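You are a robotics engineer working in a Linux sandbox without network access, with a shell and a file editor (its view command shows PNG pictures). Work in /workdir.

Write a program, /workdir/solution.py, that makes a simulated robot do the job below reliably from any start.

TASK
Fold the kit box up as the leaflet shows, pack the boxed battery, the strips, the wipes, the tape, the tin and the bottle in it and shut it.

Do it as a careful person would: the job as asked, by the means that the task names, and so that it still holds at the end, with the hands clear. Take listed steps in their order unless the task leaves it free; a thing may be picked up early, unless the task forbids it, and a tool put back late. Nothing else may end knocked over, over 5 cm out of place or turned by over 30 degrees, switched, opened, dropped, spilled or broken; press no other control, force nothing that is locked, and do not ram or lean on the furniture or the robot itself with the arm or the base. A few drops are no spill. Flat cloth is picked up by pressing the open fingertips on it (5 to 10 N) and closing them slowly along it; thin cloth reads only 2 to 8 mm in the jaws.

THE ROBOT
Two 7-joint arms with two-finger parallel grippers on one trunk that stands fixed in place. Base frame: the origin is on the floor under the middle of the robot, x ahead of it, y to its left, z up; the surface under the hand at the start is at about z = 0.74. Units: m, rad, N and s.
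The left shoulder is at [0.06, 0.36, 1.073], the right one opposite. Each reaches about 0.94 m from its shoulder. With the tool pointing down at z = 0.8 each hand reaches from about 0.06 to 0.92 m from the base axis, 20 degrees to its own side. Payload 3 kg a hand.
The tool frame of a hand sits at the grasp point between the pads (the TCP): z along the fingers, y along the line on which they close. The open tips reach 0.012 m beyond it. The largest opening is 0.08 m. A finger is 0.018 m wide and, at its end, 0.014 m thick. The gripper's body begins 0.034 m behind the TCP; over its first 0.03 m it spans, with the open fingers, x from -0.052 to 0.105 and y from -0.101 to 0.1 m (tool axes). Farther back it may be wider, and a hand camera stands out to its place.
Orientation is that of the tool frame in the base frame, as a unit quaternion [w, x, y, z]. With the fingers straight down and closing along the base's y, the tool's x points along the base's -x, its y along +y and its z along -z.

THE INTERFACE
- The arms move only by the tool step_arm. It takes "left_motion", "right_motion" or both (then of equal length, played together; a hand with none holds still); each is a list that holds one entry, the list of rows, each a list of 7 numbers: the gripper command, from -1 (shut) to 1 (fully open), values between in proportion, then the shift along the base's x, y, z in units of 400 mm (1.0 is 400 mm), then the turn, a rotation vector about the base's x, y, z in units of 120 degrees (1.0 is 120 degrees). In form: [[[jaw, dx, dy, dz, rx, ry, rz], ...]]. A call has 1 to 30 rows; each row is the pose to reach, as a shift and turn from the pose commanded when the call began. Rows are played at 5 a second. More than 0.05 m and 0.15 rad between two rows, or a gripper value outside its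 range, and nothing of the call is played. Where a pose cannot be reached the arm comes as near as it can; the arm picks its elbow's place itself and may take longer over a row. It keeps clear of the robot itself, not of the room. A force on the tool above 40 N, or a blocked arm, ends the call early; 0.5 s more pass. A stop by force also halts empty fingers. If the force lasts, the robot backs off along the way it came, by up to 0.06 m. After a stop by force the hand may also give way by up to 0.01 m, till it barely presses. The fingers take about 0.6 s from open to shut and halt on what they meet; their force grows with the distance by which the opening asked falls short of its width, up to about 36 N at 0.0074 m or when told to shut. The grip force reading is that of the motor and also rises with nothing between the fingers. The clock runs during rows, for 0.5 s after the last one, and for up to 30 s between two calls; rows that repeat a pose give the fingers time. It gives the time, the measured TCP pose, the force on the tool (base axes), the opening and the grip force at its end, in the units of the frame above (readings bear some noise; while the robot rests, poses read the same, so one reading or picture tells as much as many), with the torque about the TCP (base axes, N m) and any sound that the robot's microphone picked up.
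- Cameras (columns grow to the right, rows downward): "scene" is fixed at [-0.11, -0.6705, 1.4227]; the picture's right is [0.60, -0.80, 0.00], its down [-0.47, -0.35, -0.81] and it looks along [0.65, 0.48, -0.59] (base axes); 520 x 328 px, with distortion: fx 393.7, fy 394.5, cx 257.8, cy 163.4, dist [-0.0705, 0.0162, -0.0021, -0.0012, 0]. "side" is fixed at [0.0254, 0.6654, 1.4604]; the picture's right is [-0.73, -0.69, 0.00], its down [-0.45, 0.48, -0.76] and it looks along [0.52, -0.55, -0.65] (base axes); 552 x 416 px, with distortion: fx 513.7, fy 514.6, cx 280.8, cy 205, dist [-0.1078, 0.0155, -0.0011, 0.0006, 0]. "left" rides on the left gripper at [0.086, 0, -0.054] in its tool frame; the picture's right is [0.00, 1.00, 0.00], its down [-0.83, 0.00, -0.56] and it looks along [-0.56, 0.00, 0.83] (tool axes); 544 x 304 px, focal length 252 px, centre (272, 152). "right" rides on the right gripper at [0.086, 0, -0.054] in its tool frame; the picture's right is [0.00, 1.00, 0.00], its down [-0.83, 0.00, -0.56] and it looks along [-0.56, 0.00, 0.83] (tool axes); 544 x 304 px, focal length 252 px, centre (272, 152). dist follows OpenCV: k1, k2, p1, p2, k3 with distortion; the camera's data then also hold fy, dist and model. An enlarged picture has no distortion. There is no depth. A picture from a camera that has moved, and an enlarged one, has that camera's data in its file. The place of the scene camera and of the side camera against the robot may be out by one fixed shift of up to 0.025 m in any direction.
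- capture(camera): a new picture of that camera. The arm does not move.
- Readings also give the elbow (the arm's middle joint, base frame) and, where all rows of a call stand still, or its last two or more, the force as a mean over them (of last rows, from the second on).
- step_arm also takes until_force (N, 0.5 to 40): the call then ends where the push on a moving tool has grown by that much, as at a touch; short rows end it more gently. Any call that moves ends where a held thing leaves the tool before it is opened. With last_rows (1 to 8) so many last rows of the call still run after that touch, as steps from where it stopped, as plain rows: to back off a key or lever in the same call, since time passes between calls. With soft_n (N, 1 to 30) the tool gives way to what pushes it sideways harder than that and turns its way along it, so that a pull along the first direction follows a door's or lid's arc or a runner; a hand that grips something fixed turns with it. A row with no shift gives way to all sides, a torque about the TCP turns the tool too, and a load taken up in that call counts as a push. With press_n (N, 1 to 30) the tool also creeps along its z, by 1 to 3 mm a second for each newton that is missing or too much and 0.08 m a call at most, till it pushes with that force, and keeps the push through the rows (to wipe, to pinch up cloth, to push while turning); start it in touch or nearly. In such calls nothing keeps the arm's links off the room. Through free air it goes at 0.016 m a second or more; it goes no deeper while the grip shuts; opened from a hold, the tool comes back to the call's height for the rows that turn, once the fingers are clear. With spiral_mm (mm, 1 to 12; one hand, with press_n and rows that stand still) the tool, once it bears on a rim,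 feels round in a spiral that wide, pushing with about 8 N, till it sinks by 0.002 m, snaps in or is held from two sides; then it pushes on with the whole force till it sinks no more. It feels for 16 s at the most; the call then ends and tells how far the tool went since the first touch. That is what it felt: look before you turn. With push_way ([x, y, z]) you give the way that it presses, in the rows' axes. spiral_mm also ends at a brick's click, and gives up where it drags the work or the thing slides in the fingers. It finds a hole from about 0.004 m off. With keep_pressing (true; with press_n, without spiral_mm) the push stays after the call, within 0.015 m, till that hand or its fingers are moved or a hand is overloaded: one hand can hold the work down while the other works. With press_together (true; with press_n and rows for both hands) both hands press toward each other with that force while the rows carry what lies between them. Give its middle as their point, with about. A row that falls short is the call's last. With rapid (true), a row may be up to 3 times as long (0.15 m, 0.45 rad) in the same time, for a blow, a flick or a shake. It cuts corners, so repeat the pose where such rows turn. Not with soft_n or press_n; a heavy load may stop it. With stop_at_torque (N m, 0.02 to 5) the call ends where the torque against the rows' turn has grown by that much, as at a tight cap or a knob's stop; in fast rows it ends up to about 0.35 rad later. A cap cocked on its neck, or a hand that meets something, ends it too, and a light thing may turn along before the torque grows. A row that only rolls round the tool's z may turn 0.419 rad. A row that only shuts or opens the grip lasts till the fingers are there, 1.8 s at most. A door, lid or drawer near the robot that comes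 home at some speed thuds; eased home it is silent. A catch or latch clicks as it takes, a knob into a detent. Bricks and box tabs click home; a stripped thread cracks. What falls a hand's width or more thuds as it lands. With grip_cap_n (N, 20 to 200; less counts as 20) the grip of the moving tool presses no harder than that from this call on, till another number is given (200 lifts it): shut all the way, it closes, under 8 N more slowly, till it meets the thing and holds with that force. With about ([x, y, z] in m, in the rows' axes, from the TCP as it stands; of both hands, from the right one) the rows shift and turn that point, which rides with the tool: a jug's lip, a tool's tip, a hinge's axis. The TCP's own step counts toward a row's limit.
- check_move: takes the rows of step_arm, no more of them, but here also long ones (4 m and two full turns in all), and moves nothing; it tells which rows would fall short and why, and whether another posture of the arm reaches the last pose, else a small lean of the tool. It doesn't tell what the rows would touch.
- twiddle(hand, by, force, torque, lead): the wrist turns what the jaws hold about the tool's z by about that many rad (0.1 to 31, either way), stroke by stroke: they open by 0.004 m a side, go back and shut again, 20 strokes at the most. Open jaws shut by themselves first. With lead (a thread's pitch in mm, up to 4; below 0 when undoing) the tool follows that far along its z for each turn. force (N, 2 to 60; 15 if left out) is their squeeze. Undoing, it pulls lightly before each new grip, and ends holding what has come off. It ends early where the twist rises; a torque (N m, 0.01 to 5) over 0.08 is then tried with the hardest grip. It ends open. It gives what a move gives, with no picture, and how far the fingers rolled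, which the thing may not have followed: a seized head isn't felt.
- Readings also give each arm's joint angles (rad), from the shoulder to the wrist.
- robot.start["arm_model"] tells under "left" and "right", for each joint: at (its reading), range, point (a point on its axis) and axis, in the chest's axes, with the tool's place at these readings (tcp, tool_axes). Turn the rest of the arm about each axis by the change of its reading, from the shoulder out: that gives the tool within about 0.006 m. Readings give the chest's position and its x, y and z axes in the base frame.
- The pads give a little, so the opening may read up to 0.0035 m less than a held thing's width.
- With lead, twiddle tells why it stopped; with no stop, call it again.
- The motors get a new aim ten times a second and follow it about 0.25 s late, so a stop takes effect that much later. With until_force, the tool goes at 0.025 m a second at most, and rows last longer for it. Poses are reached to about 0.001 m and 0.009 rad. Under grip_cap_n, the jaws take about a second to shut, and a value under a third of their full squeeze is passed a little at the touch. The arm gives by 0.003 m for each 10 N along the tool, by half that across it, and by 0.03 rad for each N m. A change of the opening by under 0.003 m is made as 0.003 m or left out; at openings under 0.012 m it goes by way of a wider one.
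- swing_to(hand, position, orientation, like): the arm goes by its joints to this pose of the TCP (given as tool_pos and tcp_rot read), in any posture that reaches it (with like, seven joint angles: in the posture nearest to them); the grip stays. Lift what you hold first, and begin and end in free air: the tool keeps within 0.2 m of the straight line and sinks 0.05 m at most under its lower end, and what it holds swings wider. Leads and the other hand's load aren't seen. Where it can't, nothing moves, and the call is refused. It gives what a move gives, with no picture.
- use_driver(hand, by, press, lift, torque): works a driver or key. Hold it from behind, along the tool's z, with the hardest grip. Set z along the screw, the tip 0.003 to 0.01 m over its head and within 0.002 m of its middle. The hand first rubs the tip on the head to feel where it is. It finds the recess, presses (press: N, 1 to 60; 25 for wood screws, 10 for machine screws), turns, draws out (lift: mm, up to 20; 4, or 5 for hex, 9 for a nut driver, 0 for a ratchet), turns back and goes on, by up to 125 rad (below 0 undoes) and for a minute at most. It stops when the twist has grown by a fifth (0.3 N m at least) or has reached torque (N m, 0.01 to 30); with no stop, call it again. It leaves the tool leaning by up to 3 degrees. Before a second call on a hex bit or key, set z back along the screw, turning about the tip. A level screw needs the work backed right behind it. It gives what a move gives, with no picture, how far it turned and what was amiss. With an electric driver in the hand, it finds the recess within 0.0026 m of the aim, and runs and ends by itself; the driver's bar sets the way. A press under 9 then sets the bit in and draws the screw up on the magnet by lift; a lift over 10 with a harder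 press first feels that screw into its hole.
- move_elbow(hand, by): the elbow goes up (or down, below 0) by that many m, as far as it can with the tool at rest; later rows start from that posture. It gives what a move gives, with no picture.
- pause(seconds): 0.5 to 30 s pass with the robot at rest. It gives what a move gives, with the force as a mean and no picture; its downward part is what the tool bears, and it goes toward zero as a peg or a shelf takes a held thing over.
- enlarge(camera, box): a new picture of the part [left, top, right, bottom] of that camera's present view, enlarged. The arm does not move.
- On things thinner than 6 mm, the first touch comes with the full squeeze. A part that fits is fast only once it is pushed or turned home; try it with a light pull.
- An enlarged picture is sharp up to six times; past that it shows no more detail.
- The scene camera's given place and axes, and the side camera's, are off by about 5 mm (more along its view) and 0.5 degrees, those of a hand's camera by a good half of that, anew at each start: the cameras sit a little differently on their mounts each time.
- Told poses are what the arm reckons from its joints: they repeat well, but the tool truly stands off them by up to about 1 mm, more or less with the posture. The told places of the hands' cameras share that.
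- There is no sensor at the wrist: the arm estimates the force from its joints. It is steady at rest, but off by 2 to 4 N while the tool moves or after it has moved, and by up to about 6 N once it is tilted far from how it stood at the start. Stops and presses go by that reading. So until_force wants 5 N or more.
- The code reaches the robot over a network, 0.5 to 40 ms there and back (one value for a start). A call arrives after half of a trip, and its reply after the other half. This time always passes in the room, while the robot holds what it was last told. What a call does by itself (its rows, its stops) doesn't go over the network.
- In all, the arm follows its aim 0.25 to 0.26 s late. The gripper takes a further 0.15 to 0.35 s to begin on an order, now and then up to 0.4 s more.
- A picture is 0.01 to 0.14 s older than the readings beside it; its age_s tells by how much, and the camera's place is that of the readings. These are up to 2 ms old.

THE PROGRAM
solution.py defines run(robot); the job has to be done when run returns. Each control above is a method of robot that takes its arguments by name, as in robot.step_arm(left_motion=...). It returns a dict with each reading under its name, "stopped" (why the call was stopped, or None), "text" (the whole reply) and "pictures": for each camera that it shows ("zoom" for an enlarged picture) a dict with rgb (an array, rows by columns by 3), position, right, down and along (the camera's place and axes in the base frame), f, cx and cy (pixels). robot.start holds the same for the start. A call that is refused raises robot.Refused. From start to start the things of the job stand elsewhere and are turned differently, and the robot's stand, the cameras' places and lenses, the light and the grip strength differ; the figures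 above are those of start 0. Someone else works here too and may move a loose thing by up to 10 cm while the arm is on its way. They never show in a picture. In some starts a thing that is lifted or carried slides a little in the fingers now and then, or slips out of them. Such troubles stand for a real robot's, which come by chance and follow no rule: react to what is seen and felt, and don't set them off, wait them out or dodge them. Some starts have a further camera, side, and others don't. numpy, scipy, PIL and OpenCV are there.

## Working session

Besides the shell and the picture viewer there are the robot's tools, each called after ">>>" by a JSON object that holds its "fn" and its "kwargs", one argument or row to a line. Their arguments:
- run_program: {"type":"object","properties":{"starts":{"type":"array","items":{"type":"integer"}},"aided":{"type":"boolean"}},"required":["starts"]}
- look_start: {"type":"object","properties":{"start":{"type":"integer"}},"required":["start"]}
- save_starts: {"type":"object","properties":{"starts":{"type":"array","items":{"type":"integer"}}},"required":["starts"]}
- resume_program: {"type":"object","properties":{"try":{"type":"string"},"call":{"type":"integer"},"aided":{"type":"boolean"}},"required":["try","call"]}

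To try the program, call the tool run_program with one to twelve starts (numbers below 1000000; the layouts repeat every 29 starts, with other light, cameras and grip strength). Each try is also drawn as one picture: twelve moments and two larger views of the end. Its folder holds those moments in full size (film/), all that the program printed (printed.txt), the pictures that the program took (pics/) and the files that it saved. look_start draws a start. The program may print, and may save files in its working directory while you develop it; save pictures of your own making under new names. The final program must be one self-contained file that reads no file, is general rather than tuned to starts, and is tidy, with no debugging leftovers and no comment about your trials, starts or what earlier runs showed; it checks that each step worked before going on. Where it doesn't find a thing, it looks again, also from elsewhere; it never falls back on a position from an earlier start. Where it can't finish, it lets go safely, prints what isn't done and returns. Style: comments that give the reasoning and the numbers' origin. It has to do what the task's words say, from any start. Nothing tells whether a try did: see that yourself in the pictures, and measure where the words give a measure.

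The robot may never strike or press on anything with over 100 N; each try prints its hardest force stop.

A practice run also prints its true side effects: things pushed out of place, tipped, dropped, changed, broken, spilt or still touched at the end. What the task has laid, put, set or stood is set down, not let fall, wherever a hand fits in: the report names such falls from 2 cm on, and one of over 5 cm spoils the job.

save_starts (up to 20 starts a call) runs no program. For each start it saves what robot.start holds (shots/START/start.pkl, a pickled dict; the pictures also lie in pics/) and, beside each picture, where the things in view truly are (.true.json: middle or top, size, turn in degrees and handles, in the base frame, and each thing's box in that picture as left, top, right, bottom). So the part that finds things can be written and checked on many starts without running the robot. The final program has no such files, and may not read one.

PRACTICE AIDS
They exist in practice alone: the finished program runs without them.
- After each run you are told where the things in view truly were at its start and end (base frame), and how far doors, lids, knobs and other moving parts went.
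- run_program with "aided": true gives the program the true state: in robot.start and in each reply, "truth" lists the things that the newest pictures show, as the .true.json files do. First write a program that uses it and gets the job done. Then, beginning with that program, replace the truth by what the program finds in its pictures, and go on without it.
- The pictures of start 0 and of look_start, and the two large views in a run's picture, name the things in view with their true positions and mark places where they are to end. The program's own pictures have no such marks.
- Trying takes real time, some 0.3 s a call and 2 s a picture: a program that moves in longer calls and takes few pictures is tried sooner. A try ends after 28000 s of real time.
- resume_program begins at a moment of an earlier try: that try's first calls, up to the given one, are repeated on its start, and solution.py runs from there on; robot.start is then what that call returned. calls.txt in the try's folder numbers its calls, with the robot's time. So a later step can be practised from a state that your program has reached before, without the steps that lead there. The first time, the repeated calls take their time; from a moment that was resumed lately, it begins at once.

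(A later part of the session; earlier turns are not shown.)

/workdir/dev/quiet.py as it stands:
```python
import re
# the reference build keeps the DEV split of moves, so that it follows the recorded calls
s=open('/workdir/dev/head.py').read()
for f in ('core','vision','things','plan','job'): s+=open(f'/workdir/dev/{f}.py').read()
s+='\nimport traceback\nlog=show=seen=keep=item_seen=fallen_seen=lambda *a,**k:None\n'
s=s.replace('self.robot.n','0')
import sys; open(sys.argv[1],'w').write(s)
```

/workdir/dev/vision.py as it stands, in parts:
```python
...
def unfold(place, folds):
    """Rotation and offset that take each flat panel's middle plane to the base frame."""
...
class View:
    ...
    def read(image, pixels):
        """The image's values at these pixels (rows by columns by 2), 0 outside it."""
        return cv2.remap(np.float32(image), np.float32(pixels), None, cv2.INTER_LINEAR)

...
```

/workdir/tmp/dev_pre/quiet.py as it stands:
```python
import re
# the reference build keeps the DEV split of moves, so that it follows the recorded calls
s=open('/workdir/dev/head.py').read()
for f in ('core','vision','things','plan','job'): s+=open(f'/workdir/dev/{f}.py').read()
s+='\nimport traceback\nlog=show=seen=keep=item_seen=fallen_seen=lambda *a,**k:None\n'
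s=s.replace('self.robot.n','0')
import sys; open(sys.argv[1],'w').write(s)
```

```bash
cd /workdir; cat dev/vision.py
```

```text
# ---------------------------------------------------------------- the blank

def both_ways(half):
    """A panel that is symmetric about the v axis, from the corners on its +u side."""
    return half + [(-u, v) for u, v in half[::-1]]


def make_panels():
    """The blank's cut, as name: (parent, point on the crease, heading from the crease to the free edge, flat outline).

    The floor is 213 by 178 mm between its creases and the walls are 50 high. The front wall goes on into the wall top
    and the inner wall with its two tabs; the back wall goes on into the lid, which bears the flap and the two wings.
    """
    panels = {
        'floor': (None, None, None, both_ways([(106.5, -89), (106.5, 89)])),
        'front': ('floor', (0, -89), -90, both_ways([(107, -139), (107, -89)])),
        'top': ('front', (0, -139), -90, both_ways([(103.3, -146), (103.3, -139)])),
        'inner': ('top', (0, -146), -90,
                  both_ways([(41, -194.3), (43, -197.3), (73, -197.3), (75, -194.3), (101.3, -194.3), (103.3, -146)])),
        'back': ('floor', (0, 89), 90, both_ways([(106, 89), (106, 139)])),
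        'lid': ('back', (0, 139), 90, both_ways([(102.7, 139), (102.7, 307)])),
        'flap': ('lid', (0, 307), 90, both_ways([(97.5, 307), (85.5, 348.2)]))}
    for s, end in ((1, 'near'), (-1, 'far')):
        def side(*corners):
            return [(s * u, v) for u, v in corners[::s]]
        panels[end + ' side'] = ('floor', (s * 106.5, 0), 90 - s * 90,
                                 side((106.5, -85.7), (156.5, -85.7), (156.5, 85.7), (106.5, 85.7)))
        panels[end + ' front ear'] = (end + ' side', (0, -85.7), -90, side(
            (109.5, -145.7), (144.5, -145.7), (154.5, -125.5), (154.5, -85.7), (109.5, -85.7)))
        panels[end + ' back ear'] = (end + ' side', (0, 85.7), 90, side(
            (109.5, 85.7), (154.5, 85.7), (154.5, 123), (144.5, 143), (109.5, 143)))
        panels[end + ' wing'] = ('lid', (s * 102, 0), 90 - s * 90, side(
            (102, 146), (111, 147), (121, 154), (136, 175.5), (143.8, 191.5), (143.8, 284.5), (102, 300)))
    return panels


def rim_samples(outline, spacing=7.0):
    """Points along an anticlockwise outline (corners left out) and the outline's direction there."""
    points, ways = [], []
    for a, b in zip(np.array(outline, float), np.roll(outline, -1, 0)):
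        length = np.linalg.norm(b - a)
        n = max(1, int(length / spacing))
        points += [np.r_[a + (b - a) * (k + 0.5) / n, 0] for k in range(n)]
        ways += [np.r_[(b - a) / length, 0]] * n
    return np.array(points), np.array(ways)


PANELS = make_panels()
RIMS = {name: rim_samples(panel[3]) for name, panel in PANELS.items()}
CORNERS = {name: np.array([(u, v, 0.0) for u, v in panel[3]]) for name, panel in PANELS.items()}


def unfold(place, folds):
    """Rotation and offset that take each flat panel's middle plane to the base frame."""
    frames = {}
    for name, (parent, crease, out, _) in PANELS.items():
        if parent is None:
            frames[name] = place.axes, place.point([0, 0, CARD / 2])
            continue
        R, t = frames[parent]
        fold, crease = turn(heading(out - 90), folds.get(name, 0)), np.r_[crease, 0.0]
        frames[name] = R @ fold, t + R @ (crease - fold @ crease)
    return frames


def along(a):
    """The way along a panel that has turned up by `a` from lying flat toward +v."""
    return np.array([0, cos(a), sin(a)])


def solids(place, folds):
    """The corners of each panel's two faces, in the base frame."""
    return [np.vstack([CORNERS[name] + [0, 0, w] for w in (-CARD / 2, CARD / 2)]) @ R.T + t
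            for name, (R, t) in unfold(place, folds).items()]


# ---------------------------------------------------------------- pictures

class View:
    """One picture of a hand's camera, balanced so that the grey table reads 1 in each colour."""

    def __init__(self, picture, hand, mount, robot_parts):
        self.hand, self.f = hand, picture['f']
        self.middle = np.array([picture['cx'], picture['cy']]) - 0.5
        self.told = np.array(picture['position']) * 1000, np.column_stack([picture[k] for k in ('right', 'down', 'along')])
        self.mount(mount)
        self.colours = None
        rgb = cv2.GaussianBlur(np.array(picture['rgb'], np.float32), (0, 0), 0.7)
        self.free = self.cover(robot_parts, grow=4) == 0
        # The grey fingers give the light's cast roughly: their cooler half, as card close by tints them.
        own, pixels = rgb[::2, ::2][~self.free[::2, ::2]], rgb[::3, ::3][self.free[::3, ::3]]
        own = own[own.mean(1) >= np.median(own.mean(1))]
        own = own / own.mean(1, keepdims=True)
        grey = 110 * np.median(own[own[:, 0] - own[:, 2] <= np.median(own[:, 0] - own[:, 2])], 0)
        # Most of what has nearly that cast, and is neither deep shadow nor paper, is the table.
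        pixels = pixels[(pixels.mean(1) > 45) & (pixels.mean(1) < 190)]
        for spread in (0.2, 0.15):
            plain = pixels[np.ptp(pixels / grey, axis=1) < spread * (pixels / grey).mean(1)]
            grey = np.median(plain, 0) if len(plain) > 50 else grey
        self.rgb = rgb / grey
        r, g, b = cv2.split(self.rgb)
        self.light, self.warmth = (r + g + b) / 3, r - b
        # Card is brown: warmer than anything grey, less so than the orange tape, with its green midway between.
        green = (g - (r + b) / 2) / (self.light + 0.1)
        self.card = (self.warmth > 0.2 * (self.light + 0.1)) & (self.warmth < 0.8 * self.light) & (abs(green) < 0.12)

    def mount(self, error):
        """Takes out the camera's error on its mount: a shift (mm) and a turn (degrees) in its own axes."""
        place, axes = self.told
        self.place, self.axes = place + axes @ error[:3], axes @ turn(error[3:], 1)

    def depth(self, points):
        return (points - self.place) @ self.axes[:, 2]

    def pixel(self, points):
        q = (points - self.place) @ self.axes
        return self.middle + self.f * q[..., :2] / np.maximum(q[..., 2:], 5)

    def ground(self, pixels, z):
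        """Where the pixels' rays meet the level z."""
        ray = np.concatenate([(pixels - self.middle) / self.f, np.ones(np.shape(pixels)[:-1] + (1,))], -1) @ self.axes.T
        return self.place + ray * (z - self.place[2]) / np.minimum(ray[..., 2:], -0.05)

    def cover(self, bodies, grow=0):
        """Where convex bodies (each given by its corners) lie in the picture."""
        mask = np.zeros((int(self.middle[1] * 2 + 1), int(self.middle[0] * 2 + 1)), np.uint8)
        for corners in bodies:
            # What lies less than 15 mm before the lens is cut off.
            d = self.depth(corners) - 15
            ahead, behind = corners[d > 0], corners[d <= 0]
            if len(ahead) and len(behind):
                share = (d[d > 0, None] / (d[d > 0, None] - d[None, d <= 0]))[..., None]
                ahead = np.vstack([ahead, (ahead[:, None] * (1 - share) + behind[None] * share).reshape(-1, 3)])
            if len(ahead):
                cv2.fillConvexPoly(mask, cv2.convexHull(np.int32(self.pixel(ahead) * 8)), 1, shift=3)
        return cv2.dilate(mask, np.ones((2 * grow + 1,) * 2, np.uint8))

    @staticmethod
    def read(image, pixels):
        """The image's values at these pixels (rows by columns by 2), 0 outside it."""
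        return cv2.remap(np.float32(image), np.float32(pixels), None, cv2.INTER_LINEAR)

    def plan(self, image, xs, ys, z):
        """The image as seen from above on the level z: rows along x, columns along y."""
        cells = np.stack([*np.meshgrid(xs, ys, indexing='ij'), np.full((len(xs), len(ys)), z)], -1)
        return self.read(image, self.pixel(cells))


def outline_in(view, place, folds):
    """Points along the panels' rims: the panel's name, the place on the flat blank and in the room, and the pixel normal."""
    names, local, points, ways, outward = [], [], [], [], []
    for name, (R, t) in unfold(place, folds).items():
    for name, (R, t) in frames.items():
        rim, way = RIMS[name]
        out = np.cross(way, [0, 0, 1]) @ R.T
        sight = view.place - (rim @ R.T + t)
        # The outline is that of the face turned to the camera. Cut edges are dark, unless they face up into the light.
        face = np.sign(sight @ R[:, 2]) * np.where((out[:, 2] > 0.5) & ((sight * out).sum(1) > 0), -1, 1)
        rim = rim + np.outer(face, [0, 0, CARD / 2])
        names += [name] * len(rim)
        for found, more in ((local, rim), (points, rim @ R.T + t), (ways, way @ R.T), (outward, out)):
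            found.append(more)
    local, points, ways, outward = map(np.vstack, (local, points, ways, outward))
    at = view.pixel(points)
    normal = (view.pixel(points + ways) - at) @ [[0, -1], [1, 0]]
    normal *= np.sign(((view.pixel(points + outward) - at) * normal).sum(1, keepdims=True))
    return np.array(names), local, points, normal / (np.linalg.norm(normal, axis=1, keepdims=True) + 1e-9)


def outline_matches(view, place, folds, reach):
    """Pairs points of the box's outline with the card's edge in the picture, up to `reach` pixels off."""
    names, local, points, normal = outline_in(view, place, folds)
    at, scale = view.pixel(points), view.f / np.maximum(view.depth(points), 40)
    steps = np.arange(-reach - 3, reach + 3.1, 0.5)
    lines = at[:, None] + steps[:, None] * normal[:, None]
    # Only edges against the table count: 4 to 9 mm farther out, the box must have ended.
    beyond = at[:, None] + (np.array([4.0, 6.5, 9])[:, None] * scale[:, None, None] + 1) * normal[:, None]
    free = view.read(view.free, lines) > 0.99
    seen = (view.read(view.cover(solids(place, folds)), beyond).max(1) == 0) & (view.depth(points) > 40)
    seen &= free[:, abs(steps) <= 3].all(1)
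    # The edge is where the warmth drops most within 2 pixels, with card 3 pixels inside and none 3 pixels outside.
    warmth, card = view.read(view.warmth, lines), view.read(view.card, lines) > 0.5
    drop = (warmth[:, :-4] - warmth[:, 4:])[:, 4:-4]
    valid = card[:, :-12] & ~card[:, 12:] & free[:, :-12] & free[:, 12:]
    steps = steps[6:-6]
    k = np.argmax(drop * valid * (1 - 0.5 * abs(steps) / reach), 1)
    rows = np.arange(len(k))
    found = seen & valid[rows, k] & (drop[rows, k] > 0.06)
    share = np.maximum(drop - 0.5 * drop[rows, k, None], 0) * (abs(steps - steps[k, None]) <= 2) + 1e-9
    edge = at + normal * ((share * steps).sum(1) / share.sum(1))[:, None]
    # The card is known to about 0.6 mm, which close by counts for more than the picture's one pixel.
    normal /= np.hypot(1, 0.6 * scale)[:, None]
    return dict(names=names[found], local=local[found], edge=edge[found], normal=normal[found], seen=names[seen])


def match_errors(view, match, frames):
    """How far, in pixels, each matched point of the outline lies from its edge."""
    points = np.empty_like(match['local'])
    for name, (R, t) in frames.items():
        mine = match['names'] == name
        points[mine] = match['local'][mine] @ R.T + t
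    return ((view.pixel(points) - match['edge']) * match['normal']).sum(1)


# The share of the outline that is found, the place's uncertainty in mm, and the pixels that box and card don't have in common.
Fit = collections.namedtuple('Fit', 'place folds share unsure misfit')


def fit_box(views, place, folds, slack, mounts=None, reaches=(14, 8, 4, 3), off=40):
    """Fits the box's place, the folds named in `slack` (each with its spread in degrees) and, if given, the mounts.

    The place may be `off` mm out. The hand cameras' mounts are said to be off by 2 to 3 mm and 0.3 degrees.
    """
    loose, hands = list(slack), list(mounts or ())
    start = np.r_[place.origin[:2], place.yaw, [folds.get(name, 0) for name in loose], np.zeros(6 * len(hands))]
    spread = np.r_[off, off, off / 3, [slack[name] for name in loose], [2, 2, 3, 0.3, 0.3, 0.3] * len(hands)]

    def model(x):
        for k, hand in enumerate(hands):
            mounts[hand] = x[3 + len(loose) + 6 * k:][:6]
        for view in views if hands else ():
            view.mount(mounts[view.hand])
        return Frame(*x[:3], place.mirror), {**folds, **dict(zip(loose, x[3:]))}

    def residuals(x):
        frames = unfold(*model(x))
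        return np.concatenate([match_errors(view, match, frames) for view, match in zip(views, matches)])

    x = start.copy()
    for reach in reaches:
        matches = [outline_matches(view, *model(x), reach) for view in views]
        r = residuals(x)
        J = np.column_stack([(residuals(x + 0.1 * e) - r) / 0.1 for e in np.eye(len(x))])
        step = np.zeros(len(x))
        for scale in (reach, reach / 2, reach / 4, reach / 4):
            # Neighbouring points share their errors, so each counts as if it were 2 pixels unsure; strays count less.
            weight = 0.25 / (1 + ((r + J @ step) / scale) ** 2) ** 2
            H = J.T * weight @ J + np.diag(spread ** -2)
            step = np.linalg.solve(H, (start - x) / spread ** 2 - J.T * weight @ r)
        x += step
    matches = [outline_matches(view, *model(x), reaches[-1]) for view in views]
    unsure = np.sqrt(np.diag(np.linalg.inv(H)))
    share = (abs(residuals(x)) < 1.5).sum() / max(sum(len(match['seen']) for match in matches), 30)
    misfit = sum(((view.cover(solids(*model(x))) > 0) != view.card)[view.free].sum() for view in views)
    # A degree of turn moves the walls by 2 mm.
    return Fit(*model(x), share, max(*unsure[:2], 2 * unsure[2]), misfit)


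def search_box(views, place, folds, yaws):
    """The place, anywhere on the table, where the box's shape covers the most card and the least else."""
    cell, z = 8.0, place.origin[2]
    xs, ys, n = np.arange(-300, 1500, cell), np.arange(-1000, 1000, cell), 60
    plans = [view.plan(np.where(view.card, 1, -1) * view.free, xs, ys, z) for view in views]
    best = (-np.inf, place)
    for yaw in yaws:
        bodies, score = solids(Frame(*place.origin[:2], yaw, place.mirror), folds), 0
        for view, plan in zip(views, plans):
            shape = np.zeros((2 * n + 1,) * 2, np.float32)
            for corners in bodies:
                # A raised panel hides the table farther out, like a shadow cast from the camera.
                below = np.maximum(view.place[2] - corners[:, 2:], 20)
                shadow = view.place + (corners - view.place) * (view.place[2] - z) / below - place.origin
                cv2.fillConvexPoly(shape, cv2.convexHull(np.int32((shadow[:, 1::-1] / cell + n) * 8)), 1, shift=3)
            score = score + cv2.matchTemplate(plan, shape, cv2.TM_CCORR)
        i, j = np.unravel_index(score.argmax(), score.shape)
        best = max(best, (score[i, j], Frame(xs[i + n], ys[j + n], yaw, place.mirror)), key=lambda b: b[0])
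    return best[1]


def lid_slope(views, place):
    """A lid that is nearly shut lies within the box's outline, but its print shows its height to two cameras.

    Answers with the slope (180 is level) at which the print lies alike in both pictures, and how alike that is.
    """
    print_on_lid, best = block(np.arange(-90, 91, 1.5), np.arange(200, 300, 1.5), (-CARD / 2,)), (-1, 0)
    for slope in np.arange(160, 186, 0.5):
        R, t = unfold(place, dict(back=88, lid=slope - 88))['lid']
        pixels = [view.pixel(print_on_lid @ R.T + t)[None] for view in views]
        free = np.all([view.read(view.free, at) > 0.99 for view, at in zip(views, pixels)], 0)
        if free.mean() > 0.3:
            prints = [view.read(view.light, at)[free] for view, at in zip(views, pixels)]
            best = max(best, (np.corrcoef(prints)[0, 1], slope))
    return best[::-1]
```

```bash
cd /workdir; python3 - <<'E'
s=open('dev/vision.py').read()
s=s.replace("    for name, (R, t) in unfold(place, folds).items():\n    for name, (R, t) in frames.items():\n","    for name, (R, t) in unfold(place, folds).items():\n")
open('dev/vision.py','w').write(s)
E
diff tmp/dev_pre/vision.py dev/vision.py; cat dev/things.py
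```

```text
11c11,15
<     """name: (parent, point on the crease, heading from the crease to the free edge, flat outline)."""
---
>     """The blank's cut, as name: (parent, point on the crease, heading from the crease to the free edge, flat outline).
> 
>     The floor is 213 by 178 mm between its creases and the walls are 50 high. The front wall goes on into the wall top
>     and the inner wall with its two tabs; the back wall goes on into the lid, which bears the flap and the two wings.
>     """
16c20,21
<         'inner': ('top', (0, -146), -90, both_ways([(41, -194.3), (43, -197.3), (73, -197.3), (75, -194.3), (101.3, -194.3), (103.3, -146)])),
---
>         'inner': ('top', (0, -146), -90,
>                   both_ways([(41, -194.3), (43, -197.3), (73, -197.3), (75, -194.3), (101.3, -194.3), (103.3, -146)])),
25,30c30,35
<         panels[end + ' front ear'] = (end + ' side', (0, -85.7), -90,
<                                       side((109.5, -145.7), (144.5, -145.7), (154.5, -125.5), (154.5, -85.7), (109.5, -85.7)))
<         panels[end + ' back ear'] = (end + ' side', (0, 85.7), 90,
<                                      side((109.5, 85.7), (154.5, 85.7), (154.5, 123), (144.5, 143), (109.5, 143)))
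<         panels[end + ' wing'] = ('lid', (s * 102, 0), 90 - s * 90,
<                                  side((102, 146), (111, 147), (121, 154), (136, 175.5), (143.8, 191.5), (143.8, 284.5), (102, 300)))
---
>         panels[end + ' front ear'] = (end + ' side', (0, -85.7), -90, side(
>             (109.5, -145.7), (144.5, -145.7), (154.5, -125.5), (154.5, -85.7), (109.5, -85.7)))
>         panels[end + ' back ear'] = (end + ' side', (0, 85.7), 90, side(
>             (109.5, 85.7), (154.5, 85.7), (154.5, 123), (144.5, 143), (109.5, 143)))
>         panels[end + ' wing'] = ('lid', (s * 102, 0), 90 - s * 90, side(
>             (102, 146), (111, 147), (121, 154), (136, 175.5), (143.8, 191.5), (143.8, 284.5), (102, 300)))
34,36d38
< PANELS = make_panels()
< 
< 
47a50
> PANELS = make_panels()
64a68,72
> def along(a):
>     """The way along a panel that has turned up by `a` from lying flat toward +v."""
>     return np.array([0, cos(a), sin(a)])
> 
> 
86c94
<         own, pixels = own[own.mean(1) >= np.median(own.mean(1))], pixels[(pixels.mean(1) > 45) & (pixels.mean(1) < 190)]
---
>         own = own[own.mean(1) >= np.median(own.mean(1))]
88a97,98
>         # Most of what has nearly that cast, and is neither deep shadow nor paper, is the table.
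>         pixels = pixels[(pixels.mean(1) > 45) & (pixels.mean(1) < 190)]
94,97c104,107
<         self.light = (r + g + b) / 3
<         self.warmth = r - b
<         self.green = (g - (r + b) / 2) / (self.light + 0.1)
<         self.card = (self.warmth > 0.2 * (self.light + 0.1)) & (self.warmth < 0.8 * self.light) & (abs(self.green) < 0.12)
---
>         self.light, self.warmth = (r + g + b) / 3, r - b
>         # Card is brown: warmer than anything grey, less so than the orange tape, with its green midway between.
>         green = (g - (r + b) / 2) / (self.light + 0.1)
>         self.card = (self.warmth > 0.2 * (self.light + 0.1)) & (self.warmth < 0.8 * self.light) & (abs(green) < 0.12)
111a122
>         """Where the pixels' rays meet the level z."""
118a130
>             # What lies less than 15 mm before the lens is cut off.
135c147,148
<         return self.read(image, self.pixel(np.stack([*np.meshgrid(xs, ys, indexing='ij'), np.full((len(xs), len(ys)), z)], -1)))
---
>         cells = np.stack([*np.meshgrid(xs, ys, indexing='ij'), np.full((len(xs), len(ys)), z)], -1)
>         return self.read(image, self.pixel(cells))
138,141c151,154
< def outline_matches(view, place, folds, reach):
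<     """Pairs points of the box's outline with the card's edge in the picture, up to `reach` pixels off."""
<     frames, names, local, points, ways, outward = unfold(place, folds), [], [], [], [], []
<     for name, (R, t) in frames.items():
---
> def outline_in(view, place, folds):
>     """Points along the panels' rims: the panel's name, the place on the flat blank and in the room, and the pixel normal."""
>     names, local, points, ways, outward = [], [], [], [], []
>     for name, (R, t) in unfold(place, folds).items():
149,150c162,164
<         local.append(rim), points.append(rim @ R.T + t), ways.append(way @ R.T), outward.append(out)
<     names, local, points, ways, outward = np.array(names), *map(np.vstack, (local, points, ways, outward))
---
>         for found, more in ((local, rim), (points, rim @ R.T + t), (ways, way @ R.T), (outward, out)):
>             found.append(more)
>     local, points, ways, outward = map(np.vstack, (local, points, ways, outward))
154c168,174
<     normal /= np.linalg.norm(normal, axis=1, keepdims=True) + 1e-9
---
>     return np.array(names), local, points, normal / (np.linalg.norm(normal, axis=1, keepdims=True) + 1e-9)
> 
> 
> def outline_matches(view, place, folds, reach):
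>     """Pairs points of the box's outline with the card's edge in the picture, up to `reach` pixels off."""
>     names, local, points, normal = outline_in(view, place, folds)
>     at, scale = view.pixel(points), view.f / np.maximum(view.depth(points), 40)
158c178
<     beyond = at[:, None] + (np.array([4.0, 6.5, 9])[:, None] * view.f / np.maximum(view.depth(points), 40)[:, None, None] + 1) * normal[:, None]
---
>     beyond = at[:, None] + (np.array([4.0, 6.5, 9])[:, None] * scale[:, None, None] + 1) * normal[:, None]
161a182
>     # The edge is where the warmth drops most within 2 pixels, with card 3 pixels inside and none 3 pixels outside.
172c193
<     normal /= np.hypot(1, 0.6 * view.f / np.maximum(view.depth(points), 40))[:, None]
---
>     normal /= np.hypot(1, 0.6 * scale)[:, None]
176c197
< def misses(view, match, frames):
---
> def match_errors(view, match, frames):
184a206,209
> # The share of the outline that is found, the place's uncertainty in mm, and the pixels that box and card don't have in common.
> Fit = collections.namedtuple('Fit', 'place folds share unsure misfit')
> 
> 
186c211,214
<     """Fits the box's place, the folds named in `slack` (each with its spread in degrees) and, if given, the mounts."""
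---
>     """Fits the box's place, the folds named in `slack` (each with its spread in degrees) and, if given, the mounts.
> 
>     The place may be `off` mm out. The hand cameras' mounts are said to be off by 2 to 3 mm and 0.3 degrees.
>     """
200c228
<         return np.concatenate([misses(view, match, frames) for view, match in zip(views, matches)])
---
>         return np.concatenate([match_errors(view, match, frames) for view, match in zip(views, matches)])
209c237
<             # Neighbouring points share their errors, so each counts as if it were 2 pixels unsure.
---
>             # Neighbouring points share their errors, so each counts as if it were 2 pixels unsure; strays count less.
214c242,243
<     matches, unsure = [outline_matches(view, *model(x), reaches[-1]) for view in views], np.sqrt(np.diag(np.linalg.inv(H)))
---
>     matches = [outline_matches(view, *model(x), reaches[-1]) for view in views]
>     unsure = np.sqrt(np.diag(np.linalg.inv(H)))
216a246
>     # A degree of turn moves the walls by 2 mm.
220,223d249
< # The share of the outline that is found, the place's uncertainty in mm, and the pixels that box and card don't have in common.
< Fit = collections.namedtuple('Fit', 'place folds share unsure misfit')
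< 
< 
235,236c261,264
<                 shadow = view.place + (corners - view.place) * (view.place[2] - z) / np.maximum(view.place[2] - corners[:, 2:], 20)
<                 cv2.fillConvexPoly(shape, cv2.convexHull(np.int32(((shadow - place.origin)[:, 1::-1] / cell + n) * 8)), 1, shift=3)
---
>                 # A raised panel hides the table farther out, like a shadow cast from the camera.
>                 below = np.maximum(view.place[2] - corners[:, 2:], 20)
>                 shadow = view.place + (corners - view.place) * (view.place[2] - z) / below - place.origin
>                 cv2.fillConvexPoly(shape, cv2.convexHull(np.int32((shadow[:, 1::-1] / cell + n) * 8)), 1, shift=3)
254c282,283
<             best = max(best, (np.corrcoef([view.read(view.light, at)[free] for view, at in zip(views, pixels)])[0, 1], slope))
---
>             prints = [view.read(view.light, at)[free] for view, at in zip(views, pixels)]
>             best = max(best, (np.corrcoef(prints)[0, 1], slope))


# ---------------------------------------------------------------- the things to pack

# Length, width and height, and the colour that gives each away.
ITEMS = {'battery': (102, 48, 17, 'black'), 'strips': (70, 40, 16, 'purple'), 'wipes': (58, 46, 18, 'green'),
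         'tape': (44, 44, 20, 'orange'), 'tin': (40, 40, 18, 'white'), 'bottle': (70, 30, 18, 'blue')}
ROUND = ('tape', 'tin')
# Where an item lies and how well it matches. Only one that has fallen has a tilt, which is a rotation in its own axes.
Spot = collections.namedtuple('Spot', 'middle yaw score tilt', defaults=[None])


def item_axes(spot):
    """The ways of the item's length, width and height."""
    return turn(UP, spot.yaw) @ (np.eye(3) if spot.tilt is None else spot.tilt)


def footprints(name, yaw):
    """The item's convex parts seen from above, about its middle; the bottle is a body and a cap."""
    length, width = ITEMS[name][:2]
    if name in ROUND:
        return [np.array([heading(a) * width / 2 for a in range(0, 360, 15)])]
    parts = ((-35, 15, 15), (15, 35, 7)) if name == 'bottle' else ((-length / 2, length / 2, width / 2),)
    return [block((a, b), (-half, half), (0,)) @ turn(UP, yaw).T for a, b, half in parts]


def item_points(name, spot):
    """Points all over the item's top, closer together than a finger is thick."""
    length, width, height, _ = ITEMS[name]
    points = block(*[np.linspace(-size / 2, size / 2, size // 10 + 2) for size in (length, width)], (0,))
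    if name in ROUND:
        points /= np.maximum(np.linalg.norm(points, axis=1, keepdims=True) * 2 / width, 1)
    return points @ item_axes(spot).T + spot.middle + UP * height / 2


def colours(view):
    """Masks of the items' colours. The table reads 1, and each limit lies between it, or the card, and that colour."""
    if view.colours is None:
        r, g, b = cv2.split(view.rgb)
        light, plain = view.light + 0.1, np.ptp(view.rgb, axis=2) < 0.13
        view.colours = dict(
            black=plain & (view.light < 0.53), dark=plain & (view.light < 0.68),
            purple=np.minimum(r, b) - g > 0.1 * light, green=g - np.maximum(r, b) > 0.14 * light,
            orange=(view.warmth > 0.66 * light) & (r - g > 0.33 * light), blue=(b - g > 0.22 * light) & (g > r),
            white=(view.light > 1.33) & (abs(view.warmth) < 0.2 * light), glare=view.light > 1.55)
    return view.colours


def filled(mask, convex=False):
    """The mask with its cracks closed and its holes filled."""
    mask = cv2.morphologyEx(np.uint8(mask), cv2.MORPH_CLOSE, np.ones((3 + 2 * convex,) * 2, np.uint8))
    for outline in cv2.findContours(mask, cv2.RETR_EXTERNAL, cv2.CHAIN_APPROX_SIMPLE)[0]:
        cv2.fillPoly(mask, [cv2.convexHull(outline) if convex else outline], 1)
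    return mask


def fit_item(view, name, evidence, middle, yaws, cell, reach):
    """Slides the item's outline over the picture as seen from above on the level of the item's top.

    The score is 1 where all inside the outline has the item's colours and nothing in a rim of 4 mm around it has.
    """
    length, _, height, _ = ITEMS[name]
    top = middle + UP * height / 2
    # On that level the item's foot appears smaller, and shifted toward the camera.
    shrink = 1 - height / (view.place[2] - top[2] + height)
    slant = (view.place - top)[:2] * (1 - shrink)
    n, m = int((length * 0.56 + min(np.linalg.norm(slant), 45) + 6) / cell), int(reach / cell)
    steps = np.arange(-n - m, n + m + 1) * cell
    plan = view.plan(evidence, top[0] + steps, top[1] + steps, top[2])
    best, rim = Spot(middle, 0, -1), np.ones((2 * round(4.4 / cell) + 1,) * 2, np.uint8)
    for yaw in yaws:
        face, body = np.zeros((2, 2 * n + 1, 2 * n + 1), np.uint8)
        for part in footprints(name, yaw):
            for image, corners in ((face, part[:, :2]), (body, np.vstack([part[:, :2], part[:, :2] * shrink + slant]))):
                cv2.fillConvexPoly(image, cv2.convexHull(np.int32((corners[:, ::-1] / cell + n) * 16)), 1, shift=4)
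        # The sides of the tin and the bottle are about as grey as the table, so they tell nothing.
        inside, around = face if name in ('tin', 'bottle') else body, cv2.dilate(body, rim) - body
        template = np.float32(inside / inside.sum() - around / max(around.sum(), 1))
        score = cv2.matchTemplate(plan, template, cv2.TM_CCORR) / 2
        i, j = np.unravel_index(score.argmax(), score.shape)
        if score[i, j] > best.score:
            best = Spot(middle + np.array([i - m, j - m, 0]) * cell, yaw, float(score[i, j]))
    return best


def marks(view, name, key):
    """The patches of the item's colour, and all that may be part of it."""
    has = colours(view)
    # The cartons bear white print and an orange stripe; the tape's top may be lost in glare.
    main = (has[key] | has['glare'] & ~has['white'] if name == 'tape' else has[key]) & view.free
    more = False if name in ROUND else has['white'] if name == 'bottle' else has['orange'] | has['white']
    seeds = filled(main, convex=key in ('orange', 'purple', 'green', 'dark'))
    return seeds, filled(seeds | more & view.free)


def find_item(view, name, level, near=None, radius=np.inf, key=None):
    """Every place where the picture shows the item lying on the given level, with a score of up to 1."""
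    length, width, height = ITEMS[name][:3]
    key = key or ITEMS[name][3]
    seeds, whole = marks(view, name, key)
    evidence = np.where(whole, 1, -1) * view.free
    _, _, stats, centres = cv2.connectedComponentsWithStats(seeds)
    spots = []
    for area, centre in zip(stats[1:, 4], centres[1:]):
        middle = view.ground(centre, level + height / 2)
        # The patch's size on the table against that of the item's top; of the bottle only the cap, 300 mm^2, is blue.
        size = area * (view.depth(middle) / view.f) ** 3 * view.f / (view.place[2] - middle[2])
        if area < 12 or not 0.3 < size / (300 if key == 'blue' else length * width) < 4:
            continue
        if near is not None and np.linalg.norm((middle - near)[:2]) > radius + length / 2:
            continue
        turns = [0] if name in ROUND else np.arange(0, 360 if name == 'bottle' else 180, 10)
        spot = fit_item(view, name, evidence, middle, turns, 2.5, 35)
        for span in (6, 2) if spot.score > 0.35 else ():
            turns = [0] if name in ROUND else spot.yaw + np.linspace(-span, span, 5)
            spot = fit_item(view, name, evidence, spot.middle, turns, 0.8, 5)
        # The bottle's white body looks like the tin, but has the blue cap beside it.
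        steps, top = np.arange(-38, 39, 2.0), spot.middle + UP * height / 2
        if name != 'tin' or view.plan(colours(view)['blue'], top[0] + steps, top[1] + steps, top[2]).mean() < 0.005:
            spots.append(spot)
    if key == 'black':
        # Black turns to dark grey in a reflection, but shadows are dark grey too: the better of both readings counts.
        spots += find_item(view, name, level, near, radius, 'dark')
    spots.sort(key=lambda s: -s.score)
    return [spot for k, spot in enumerate(spots) if all(np.linalg.norm(spot.middle - s.middle) > 25 for s in spots[:k])]


def agree(views, name, level, possible):
    """Where the pictures agree that the item lies: look-alikes on another level shift from view to view."""
    spots = [(spot, view) for view in views for spot in find_item(view, name, level)
             if spot.score > 0.45 and possible(spot.middle)]
    best = (-1, None)
    for spot, _ in spots:
        group = [(s, view) for s, view in spots if np.linalg.norm(s.middle - spot.middle) < 14]
        weight = sum(s.score - 0.55 - np.linalg.norm(s.middle - spot.middle) / 150 for s, _ in group)
        if weight > best[0] and any(s.score > 0.7 for s, _ in group):
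            # Of the group, a good match from close by tells the place best.
            best = weight, max(group, key=lambda g: g[0].score - np.linalg.norm(g[0].middle - g[1].place) / 2000)[0]
    return best[1]


def silhouette(view, name, card):
    """1 where the picture shows the item's colours, -1 where it doesn't, and 0 where the robot is in the way."""
    has, (seeds, whole) = colours(view), marks(view, name, ITEMS[name][3])
    if name == 'tape':
        # The cartons' stripes are of the same orange, but thin.
        whole = filled(has['orange'] | has['glare'] & ~has['white'])
        whole = cv2.morphologyEx(whole, cv2.MORPH_OPEN, np.ones((5, 5), np.uint8))
    elif name in ('tin', 'bottle'):
        # Against card, their tops stand out even where they are only grey.
        grey = (np.ptp(view.rgb, axis=2) < 0.22 * view.light) & (view.light > 0.8)
        whole = filled(whole | grey & cv2.erode(view.cover(card), np.ones((5, 5), np.uint8)))
    else:
        whole = (whole | (view.light < 0.3) * (name == 'battery')) & cv2.dilate(seeds, np.ones((11, 11), np.uint8))
    return np.where(whole, 1, -1) * view.free


def find_fallen(views, name, near, card, others, possible):
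    """The pose of an item that may lie any way up and on top of things, up to 360 mm from where it was lost.

    The places in the room that have its colours in most of the pictures are tried, the nearer and lower ones first.
    """
    images, steps, spots = [silhouette(view, name, card) for view in views], np.arange(-360, 361, 6.0), []
    cells = block(near[0] + steps, near[1] + steps, TABLE + np.arange(9, 75, 8)).reshape(len(steps), -1, 3)
    votes = sum(view.read(cv2.blur(np.float32(image > 0), (9, 9)), view.pixel(cells)) for view, image in zip(views, images))
    votes = votes * (possible(cells) & (cells[..., 2] > ground(cells, others) + 4))
    votes -= np.linalg.norm(cells - np.r_[near[:2], TABLE], axis=2) / 1000
    for _ in range(5):
        middle = cells.reshape(-1, 3)[votes.argmax()]
        if votes.max() > 0.5:
            close = {n: spot for n, spot in others.items() if np.linalg.norm(spot.middle - middle) < 110}
            spots.append(fit_fallen(views, images, name, middle, card, close))
        votes[np.linalg.norm(cells - middle, axis=2) < 45] = 0
    return max(spots, key=lambda spot: spot.score - np.linalg.norm(spot.middle - near) / 1500, default=None)


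def ground(points, items):
    """The height of the table under each point, or of the item that lies there, less a rim of 4 mm."""
    height = np.full(points.shape[:-1], TABLE)
    for name, spot in items.items():
        inside = (abs((points - spot.middle) @ turn(UP, spot.yaw))[..., :2] < np.array(ITEMS[name][:2]) / 2 - 4).all(-1)
        height[inside] = np.maximum(height[inside], spot.middle[2] + ITEMS[name][2] / 2 - 1)
    return height


def fit_fallen(views, images, name, middle, card, others):
    """Tries the item flat and on edge about this place, and improves the best poses by ever smaller steps."""
    windows, n, half = [], 60, UP * ITEMS[name][2] / 2
    for view, image in zip(views, images):
        def between(corners):
            normal = corners[len(corners) // 2] - corners[0]
            return (normal @ (middle - corners[0])) * (normal @ (view.place - corners[0])) < 0

        # Panels between the camera and the place may hide the item. The window has 1.5 mm to the pixel.
        image = np.where((image < 0) & (view.cover(filter(between, card), grow=1) > 0), 0, image)
        scale = 1.5 * view.f / max(view.depth(middle), 50)
        corner = view.pixel(middle) - n * scale
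        pixels = corner + scale * np.stack(np.meshgrid(*[np.arange(2 * n + 1)] * 2), -1)
        windows.append((view, corner, scale, view.read(image, pixels)))
    length, width = ITEMS[name][:2]
    # The bottle is grey below its middle.
    parts = [np.vstack([part - half * (name != 'bottle'), part + half]) for part in footprints(name, 0)]
    body = np.vstack([np.vstack(footprints(name, 0)) * size + half * s for size in (1, 0.5) for s in (1, -1)])

    def shapes(p, R):
        shown = parts
        if name == 'tin':
            # The tin is a mirror: only what faces up is bright.
            facing = parts[0] * (1, 1, 0) @ R[2] / (width / 2)
            shown = [parts[0][(facing > 0.35) | (parts[0][:, 2] > 0) & (R[2, 2] > 0.35)]]
        for view, corner, scale, image in windows:
            shape = np.zeros(image.shape, np.uint8)
            for part in shown:
                outline = (view.pixel(part @ R.T + p) - corner) / scale
                cv2.fillConvexPoly(shape, cv2.convexHull(np.int32(outline * 16)), 1, shift=4)
            yield shape, image

    def rated(p, R):
        # Nothing sinks into what bears it. Where the pictures leave it open, the item is taken to lie low and flat.
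        R = R if R[2, 2] >= 0 else R @ turn([1, 0, 0], 180)
        points = body @ R.T + p
        foot, tilt = (points[:, 2] - ground(points, others)).min(), min(np.hypot(*R[2, :2]), 0.4)
        doubt = max(8 * foot, -40 * foot) + 0.2 * length * width * tilt
        return sum(np.vdot(shape, image) for shape, image in shapes(p, R)) - doubt, p, R

    def improved(pose, step):
        for move in [*np.eye(6) * step, *np.eye(6) * -step] * 2:
            pose = max(pose, rated(pose[1] + move[:3], turn(move[3:], 2.5) @ pose[2]), key=lambda r: r[0])
        return pose

    poses = [rated(middle, turn(UP, yaw) @ turn([1, 0, 0], roll)) for roll in (0, 80) for yaw in range(0, 360, 45)]
    for step, kept in ((10, 16), (6, 8), (4, 4), (2.5, 3), (1.5, 2), (0.8, 1)):
        poses = sorted([improved(pose, step) for pose in poses[:kept]], key=lambda r: -r[0])
    _, p, R = poses[0]
    # Like a flat item's, the score sets the inside against the surroundings; a shape that is mostly hidden counts for less.
    inside = np.concatenate([image[shape > 0] for shape, image in shapes(p, R)])
    rim = np.ones((9, 9), np.uint8)
    around = np.concatenate([image[cv2.dilate(shape, rim) > shape] for shape, image in shapes(p, R)])
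    score = (inside.sum() / max(abs(inside).sum(), 0.3 * len(inside), 1) - around.sum() / max(abs(around).sum(), 1)) / 2
    return Spot(p, bearing(R[:, 0]), score, turn(UP, -bearing(R[:, 0])) @ R)


# ---------------------------------------------------------------- the room

class Leaflet:
    """The leaflet's stand: a wedge, 193 mm deep and 265 mm high, behind the foot of its printed face from a to b."""

    def __init__(self, a, b, level):
        self.half, self.middle = np.linalg.norm(b - a) / 2, np.r_[(a + b) / 2, level]
        self.axes = turn(UP, np.degrees(np.arctan2(*(b - a)[::-1])) - 90)

    def gap(self, points):
        """How far each point is from it, at least."""
        deep, aside, high = np.moveaxis((points - self.middle) @ self.axes, -1, 0)
        slope = (abs(deep - 96.5) - 96.5 * (1 - high / 265)) * cos(20)
        return np.where((slope > 0) & (abs(aside) > self.half), np.hypot(slope, abs(aside) - self.half),
                        np.maximum(slope, abs(aside) - self.half))


def find_leaflet(views, box):
    """Seen from above, only the foot of the big white sheet lies at the same place in all the pictures."""
    level, cell = box.origin[2], 3.0
    xs, ys, points, votes = np.arange(box.origin[0], 1250, cell), np.arange(-650, 650, cell), [], 0
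    for view in views:
        white = filled((view.light > 1.33) & (abs(view.warmth) < 0.2 * view.light) & view.free)
        white = cv2.morphologyEx(np.uint8(view.plan(white, xs, ys, level) > 0.5), cv2.MORPH_OPEN, np.ones((3, 3), np.uint8))
        _, labels, stats, _ = cv2.connectedComponentsWithStats(white)
        # No item has a white patch anywhere near 8000 mm^2.
        sheet = (labels > 0) & (stats[labels, 4] * cell ** 2 > 8000)
        first, free = sheet.argmax(0), view.plan(view.free, xs, ys, level) > 0.99
        points += [(xs[i] - cell / 2, ys[j]) for j, i in enumerate(first) if i > 3 and free[i - 3, j]]
        votes = votes + np.where(sheet, 1, -1) * free
    # The foot's line is the one that most of the sheet's near edge lies on.
    points, best = np.array(points).reshape(-1, 2), []
    for angle in np.arange(-35, 35, 1.0) if len(points) else ():
        across = points @ heading(angle)[:2]
        counts, bins = np.histogram(across, np.arange(0, 1500, 3))
        peak = bins[np.convolve(counts, [1, 1, 1], 'same').argmax()] + 1.5
        best = max(best, points[abs(across - peak) < 5], key=len)
    if len(best) < 60:
        return None
    # Seen edge-on, the sheet seems to go on beyond its foot. It is 420 mm wide: those with the most votes behind the line.
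    line = np.polyfit(best[:, 1], best[:, 0], 1)
    votes = votes[np.clip(np.int32((np.polyval(line, ys) - xs[0]) / cell) + 3, 0, len(xs) - 1), np.arange(len(ys))]
    votes = np.convolve(votes, np.ones(round(420 / cell)), 'valid')
    likely = ys[np.flatnonzero(votes > 0.98 * votes.max())]
    return Leaflet(*[np.array([np.polyval(line, y), y]) for y in (likely[0], likely[-1] + 420)], level)


def find_table_edge(views, box):
    """The table's near edge, as (x at y = 0, slope): a long step in brightness, at the same place in all the pictures."""
    xs, ys = np.arange(190, box.origin[0] - 40, 2.0), np.arange(-560, 440, 5.0)
    steps, best = [], (0, None)
    for view in views:
        plain = cv2.erode(np.uint8(view.free & ~view.card), np.ones((5, 5), np.uint8))
        light = np.where(view.plan(plain, xs, ys, TABLE) > 0.99, view.plan(view.light, xs, ys, TABLE), np.nan)
        # Steps under 0.02 are grain. Capped at 0.08, a short, strong one doesn't outweigh a long, faint one.
        steps.append(np.nan_to_num(np.clip(abs(light[4:] - light[:-4]) - 0.02, 0, 0.08)))
    for slope in np.arange(-0.1, 0.101, 0.01):
        shear = np.float32([[1, 0, 0], [-slope * 2.5, 1, -slope * ys[0] / 2]])
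        score = sum(np.sqrt(cv2.warpAffine(step, shear, step.shape[::-1]).sum(1)) for step in steps)
        best = max(best, (score.max(), (xs[2 + score.argmax()], slope)), key=lambda b: b[0])
    return best[1]
```

```bash
cd /workdir; diff tmp/dev_pre/things.py dev/things.py; python3 dev/quiet.py tmp/new.py; python3 -c "exec(compile(open('tmp/new.py').read(),'new','exec'),{})"
```

```text
9c9
< # Only an item that has fallen has a tilt, which is a rotation in its own axes.
---
> # Where an item lies and how well it matches. Only one that has fallen has a tilt, which is a rotation in its own axes.
36a37
>     """Masks of the items' colours. The table reads 1, and each limit lies between it, or the card, and that colour."""
40,43c41,45
<         view.colours = dict(black=plain & (view.light < 0.53), dark=plain & (view.light < 0.68),
<                             purple=np.minimum(r, b) - g > 0.1 * light, green=g - np.maximum(r, b) > 0.14 * light,
<                             orange=(view.warmth > 0.66 * light) & (r - g > 0.33 * light), blue=(b - g > 0.22 * light) & (g > r),
<                             white=(view.light > 1.33) & (abs(view.warmth) < 0.2 * light), glare=view.light > 1.55)
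---
>         view.colours = dict(
>             black=plain & (view.light < 0.53), dark=plain & (view.light < 0.68),
>             purple=np.minimum(r, b) - g > 0.1 * light, green=g - np.maximum(r, b) > 0.14 * light,
>             orange=(view.warmth > 0.66 * light) & (r - g > 0.33 * light), blue=(b - g > 0.22 * light) & (g > r),
>             white=(view.light > 1.33) & (abs(view.warmth) < 0.2 * light), glare=view.light > 1.55)
56c58,61
<     """Slides the item's outline over the picture as seen from above on the level of the item's top."""
---
>     """Slides the item's outline over the picture as seen from above on the level of the item's top.
> 
>     The score is 1 where all inside the outline has the item's colours and nothing in a rim of 4 mm around it has.
>     """
58a64
>     # On that level the item's foot appears smaller, and shifted toward the camera.
72c78,79
<         score = cv2.matchTemplate(plan, np.float32(inside / inside.sum() - around / max(around.sum(), 1)), cv2.TM_CCORR) / 2
---
>         template = np.float32(inside / inside.sum() - around / max(around.sum(), 1))
>         score = cv2.matchTemplate(plan, template, cv2.TM_CCORR) / 2
99,100c106,110
<         size = area * (view.depth(middle) / view.f) ** 3 * view.f / (view.place[2] - middle[2]) / (300 if key == 'blue' else length * width)
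<         if area < 12 or not 0.3 < size < 4 or near is not None and np.linalg.norm((middle - near)[:2]) > radius + length / 2:
---
>         # The patch's size on the table against that of the item's top; of the bottle only the cap, 300 mm^2, is blue.
>         size = area * (view.depth(middle) / view.f) ** 3 * view.f / (view.place[2] - middle[2])
>         if area < 12 or not 0.3 < size / (300 if key == 'blue' else length * width) < 4:
>             continue
>         if near is not None and np.linalg.norm((middle - near)[:2]) > radius + length / 2:
106a117
>         # The bottle's white body looks like the tin, but has the blue cap beside it.
110,111c121,124
<     # Black turns to dark grey in a reflection, but shadows are dark grey too: the better of both readings counts.
<     spots = sorted(spots + (find_item(view, name, level, near, radius, 'dark') if key == 'black' else []), key=lambda s: -s.score)
---
>     if key == 'black':
>         # Black turns to dark grey in a reflection, but shadows are dark grey too: the better of both readings counts.
>         spots += find_item(view, name, level, near, radius, 'dark')
>     spots.sort(key=lambda s: -s.score)
117c130,131
<     spots = [(spot, view) for view in views for spot in find_item(view, name, level) if spot.score > 0.45 and possible(spot.middle)]
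---
>     spots = [(spot, view) for view in views for spot in find_item(view, name, level)
>              if spot.score > 0.45 and possible(spot.middle)]
120,122c134,137
<         group = [(other, view) for other, view in spots if np.linalg.norm(other.middle - spot.middle) < 14]
<         weight = sum(other.score - 0.55 - np.linalg.norm(other.middle - spot.middle) / 150 for other, _ in group)
<         if weight > best[0] and any(other.score > 0.7 for other, _ in group):
---
>         group = [(s, view) for s, view in spots if np.linalg.norm(s.middle - spot.middle) < 14]
>         weight = sum(s.score - 0.55 - np.linalg.norm(s.middle - spot.middle) / 150 for s, _ in group)
>         if weight > best[0] and any(s.score > 0.7 for s, _ in group):
>             # Of the group, a good match from close by tells the place best.
132c147,148
<         whole = cv2.morphologyEx(filled(has['orange'] | has['glare'] & ~has['white']), cv2.MORPH_OPEN, np.ones((5, 5), np.uint8))
---
>         whole = filled(has['orange'] | has['glare'] & ~has['white'])
>         whole = cv2.morphologyEx(whole, cv2.MORPH_OPEN, np.ones((5, 5), np.uint8))
143c159,162
<     """The pose of an item that may lie any way up and on top of things: there its shape covers its colours in all the pictures."""
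---
>     """The pose of an item that may lie any way up and on top of things, up to 360 mm from where it was lost.
> 
>     The places in the room that have its colours in most of the pictures are tried, the nearer and lower ones first.
>     """
152c171
<             close = {other: spot for other, spot in others.items() if np.linalg.norm(spot.middle - middle) < 110}
---
>             close = {n: spot for n, spot in others.items() if np.linalg.norm(spot.middle - middle) < 110}
179c198,199
<         windows.append((view, corner, scale, view.read(image, corner + scale * np.stack(np.meshgrid(*[np.arange(2 * n + 1)] * 2), -1))))
---
>         pixels = corner + scale * np.stack(np.meshgrid(*[np.arange(2 * n + 1)] * 2), -1)
>         windows.append((view, corner, scale, view.read(image, pixels)))
189,190c209,210
<             rim = parts[0] * (1, 1, 0) @ R[2] / (width / 2)
<             shown = [parts[0][(rim > 0.35) | (parts[0][:, 2] > 0) & (R[2, 2] > 0.35)]]
---
>             facing = parts[0] * (1, 1, 0) @ R[2] / (width / 2)
>             shown = [parts[0][(facing > 0.35) | (parts[0][:, 2] > 0) & (R[2, 2] > 0.35)]]
194c214,215
<                 cv2.fillConvexPoly(shape, cv2.convexHull(np.int32((view.pixel(part @ R.T + p) - corner) / scale * 16)), 1, shift=4)
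---
>                 outline = (view.pixel(part @ R.T + p) - corner) / scale
>                 cv2.fillConvexPoly(shape, cv2.convexHull(np.int32(outline * 16)), 1, shift=4)
216c237,238
<     around = np.concatenate([image[cv2.dilate(shape, np.ones((9, 9), np.uint8)) > shape] for shape, image in shapes(p, R)])
---
>     rim = np.ones((9, 9), np.uint8)
>     around = np.concatenate([image[cv2.dilate(shape, rim) > shape] for shape, image in shapes(p, R)])
224c246
<     """The leaflet's stand: a wedge, 193 mm deep and 265 mm high, behind the foot of its printed face."""
---
>     """The leaflet's stand: a wedge, 193 mm deep and 265 mm high, behind the foot of its printed face from a to b."""
243,244c265,266
<         white = view.plan(filled((view.light > 1.33) & (abs(view.warmth) < 0.2 * view.light) & view.free), xs, ys, level) > 0.5
<         white = cv2.morphologyEx(np.uint8(white), cv2.MORPH_OPEN, np.ones((3, 3), np.uint8))
---
>         white = filled((view.light > 1.33) & (abs(view.warmth) < 0.2 * view.light) & view.free)
>         white = cv2.morphologyEx(np.uint8(view.plan(white, xs, ys, level) > 0.5), cv2.MORPH_OPEN, np.ones((3, 3), np.uint8))
245a268
>         # No item has a white patch anywhere near 8000 mm^2.
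249a273
>     # The foot's line is the one that most of the sheet's near edge lies on.
258c282
<     # Seen edge-on, the sheet seems to go on beyond its foot. The foot is the 420 mm with the most votes just behind that line.
---
>     # Seen edge-on, the sheet seems to go on beyond its foot. It is 420 mm wide: those with the most votes behind the line.
272c296,297
<         light = np.where(view.plan(plain, xs, ys, box.origin[2]) > 0.99, view.plan(view.light, xs, ys, box.origin[2]), np.nan)
---
>         light = np.where(view.plan(plain, xs, ys, TABLE) > 0.99, view.plan(view.light, xs, ys, TABLE), np.nan)
>         # Steps under 0.02 are grain. Capped at 0.08, a short, strong one doesn't outweigh a long, faint one.
```

```bash
cd /workdir; (python3 dev/replay.py tmp/new.py new $(ls runs | grep ^086 | head -6) & python3 dev/replay.py tmp/new.py new $(ls runs | grep ^086 | tail -6); wait) 2>&1 | cut -c1-400
```

```text
086_start1131 706 calls; left 0 done ['lid'] 37s DIFFERS at [385, 386] of 706/706 The box is folded, packed and shut.

086_start1125 830 calls; left 0 done ['lid'] 52s DIFFERS at [356, 357, 360, 802] of 830/830 The box is folded, packed and shut.

086_start1132 670 calls; left 0 done ['lid'] 29s SAME
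086_start1126 717 calls; left 0 done ['lid'] 35s DIFFERS at [404] of 717/717 The box is folded, packed and shut.

086_start1133 841 calls; left 0 done ['tape'] 38s DIFFERS at [377] of 841/841 Not done: tin, bottle, count, lid

086_start1127 618 calls; left 0 done ['lid'] 27s DIFFERS at [356, 357] of 618/618 The box is folded, packed and shut.

086_start1134 651 calls; left 0 done ['lid'] 29s DIFFERS at [367, 368, 623] of 651/651 The box is folded, packed and shut.

086_start1128 749 calls; left 0 done ['lid'] 36s DIFFERS at [355, 356, 359, 555] of 749/749 The box is folded, packed and shut.

086_start1135 759 calls; left 0 done ['lid'] 34s DIFFERS at [245, 246, 380, 570] of 759/759 The box is folded, packed and shut.

086_start1137 628 calls; left 0 done ['count'] 30s DIFFERS at [357, 358, 592] of 628/628 
086_start1129 880 calls; left 0 done ['lid'] 49s DIFFERS at [532, 533, 536, 852] of 880/880 The box is folded, packed and shut.

086_start1130 698 calls; left 0 done ['lid'] 33s DIFFERS at [380, 670] of 698/698 The box is folded, packed and shut.
```

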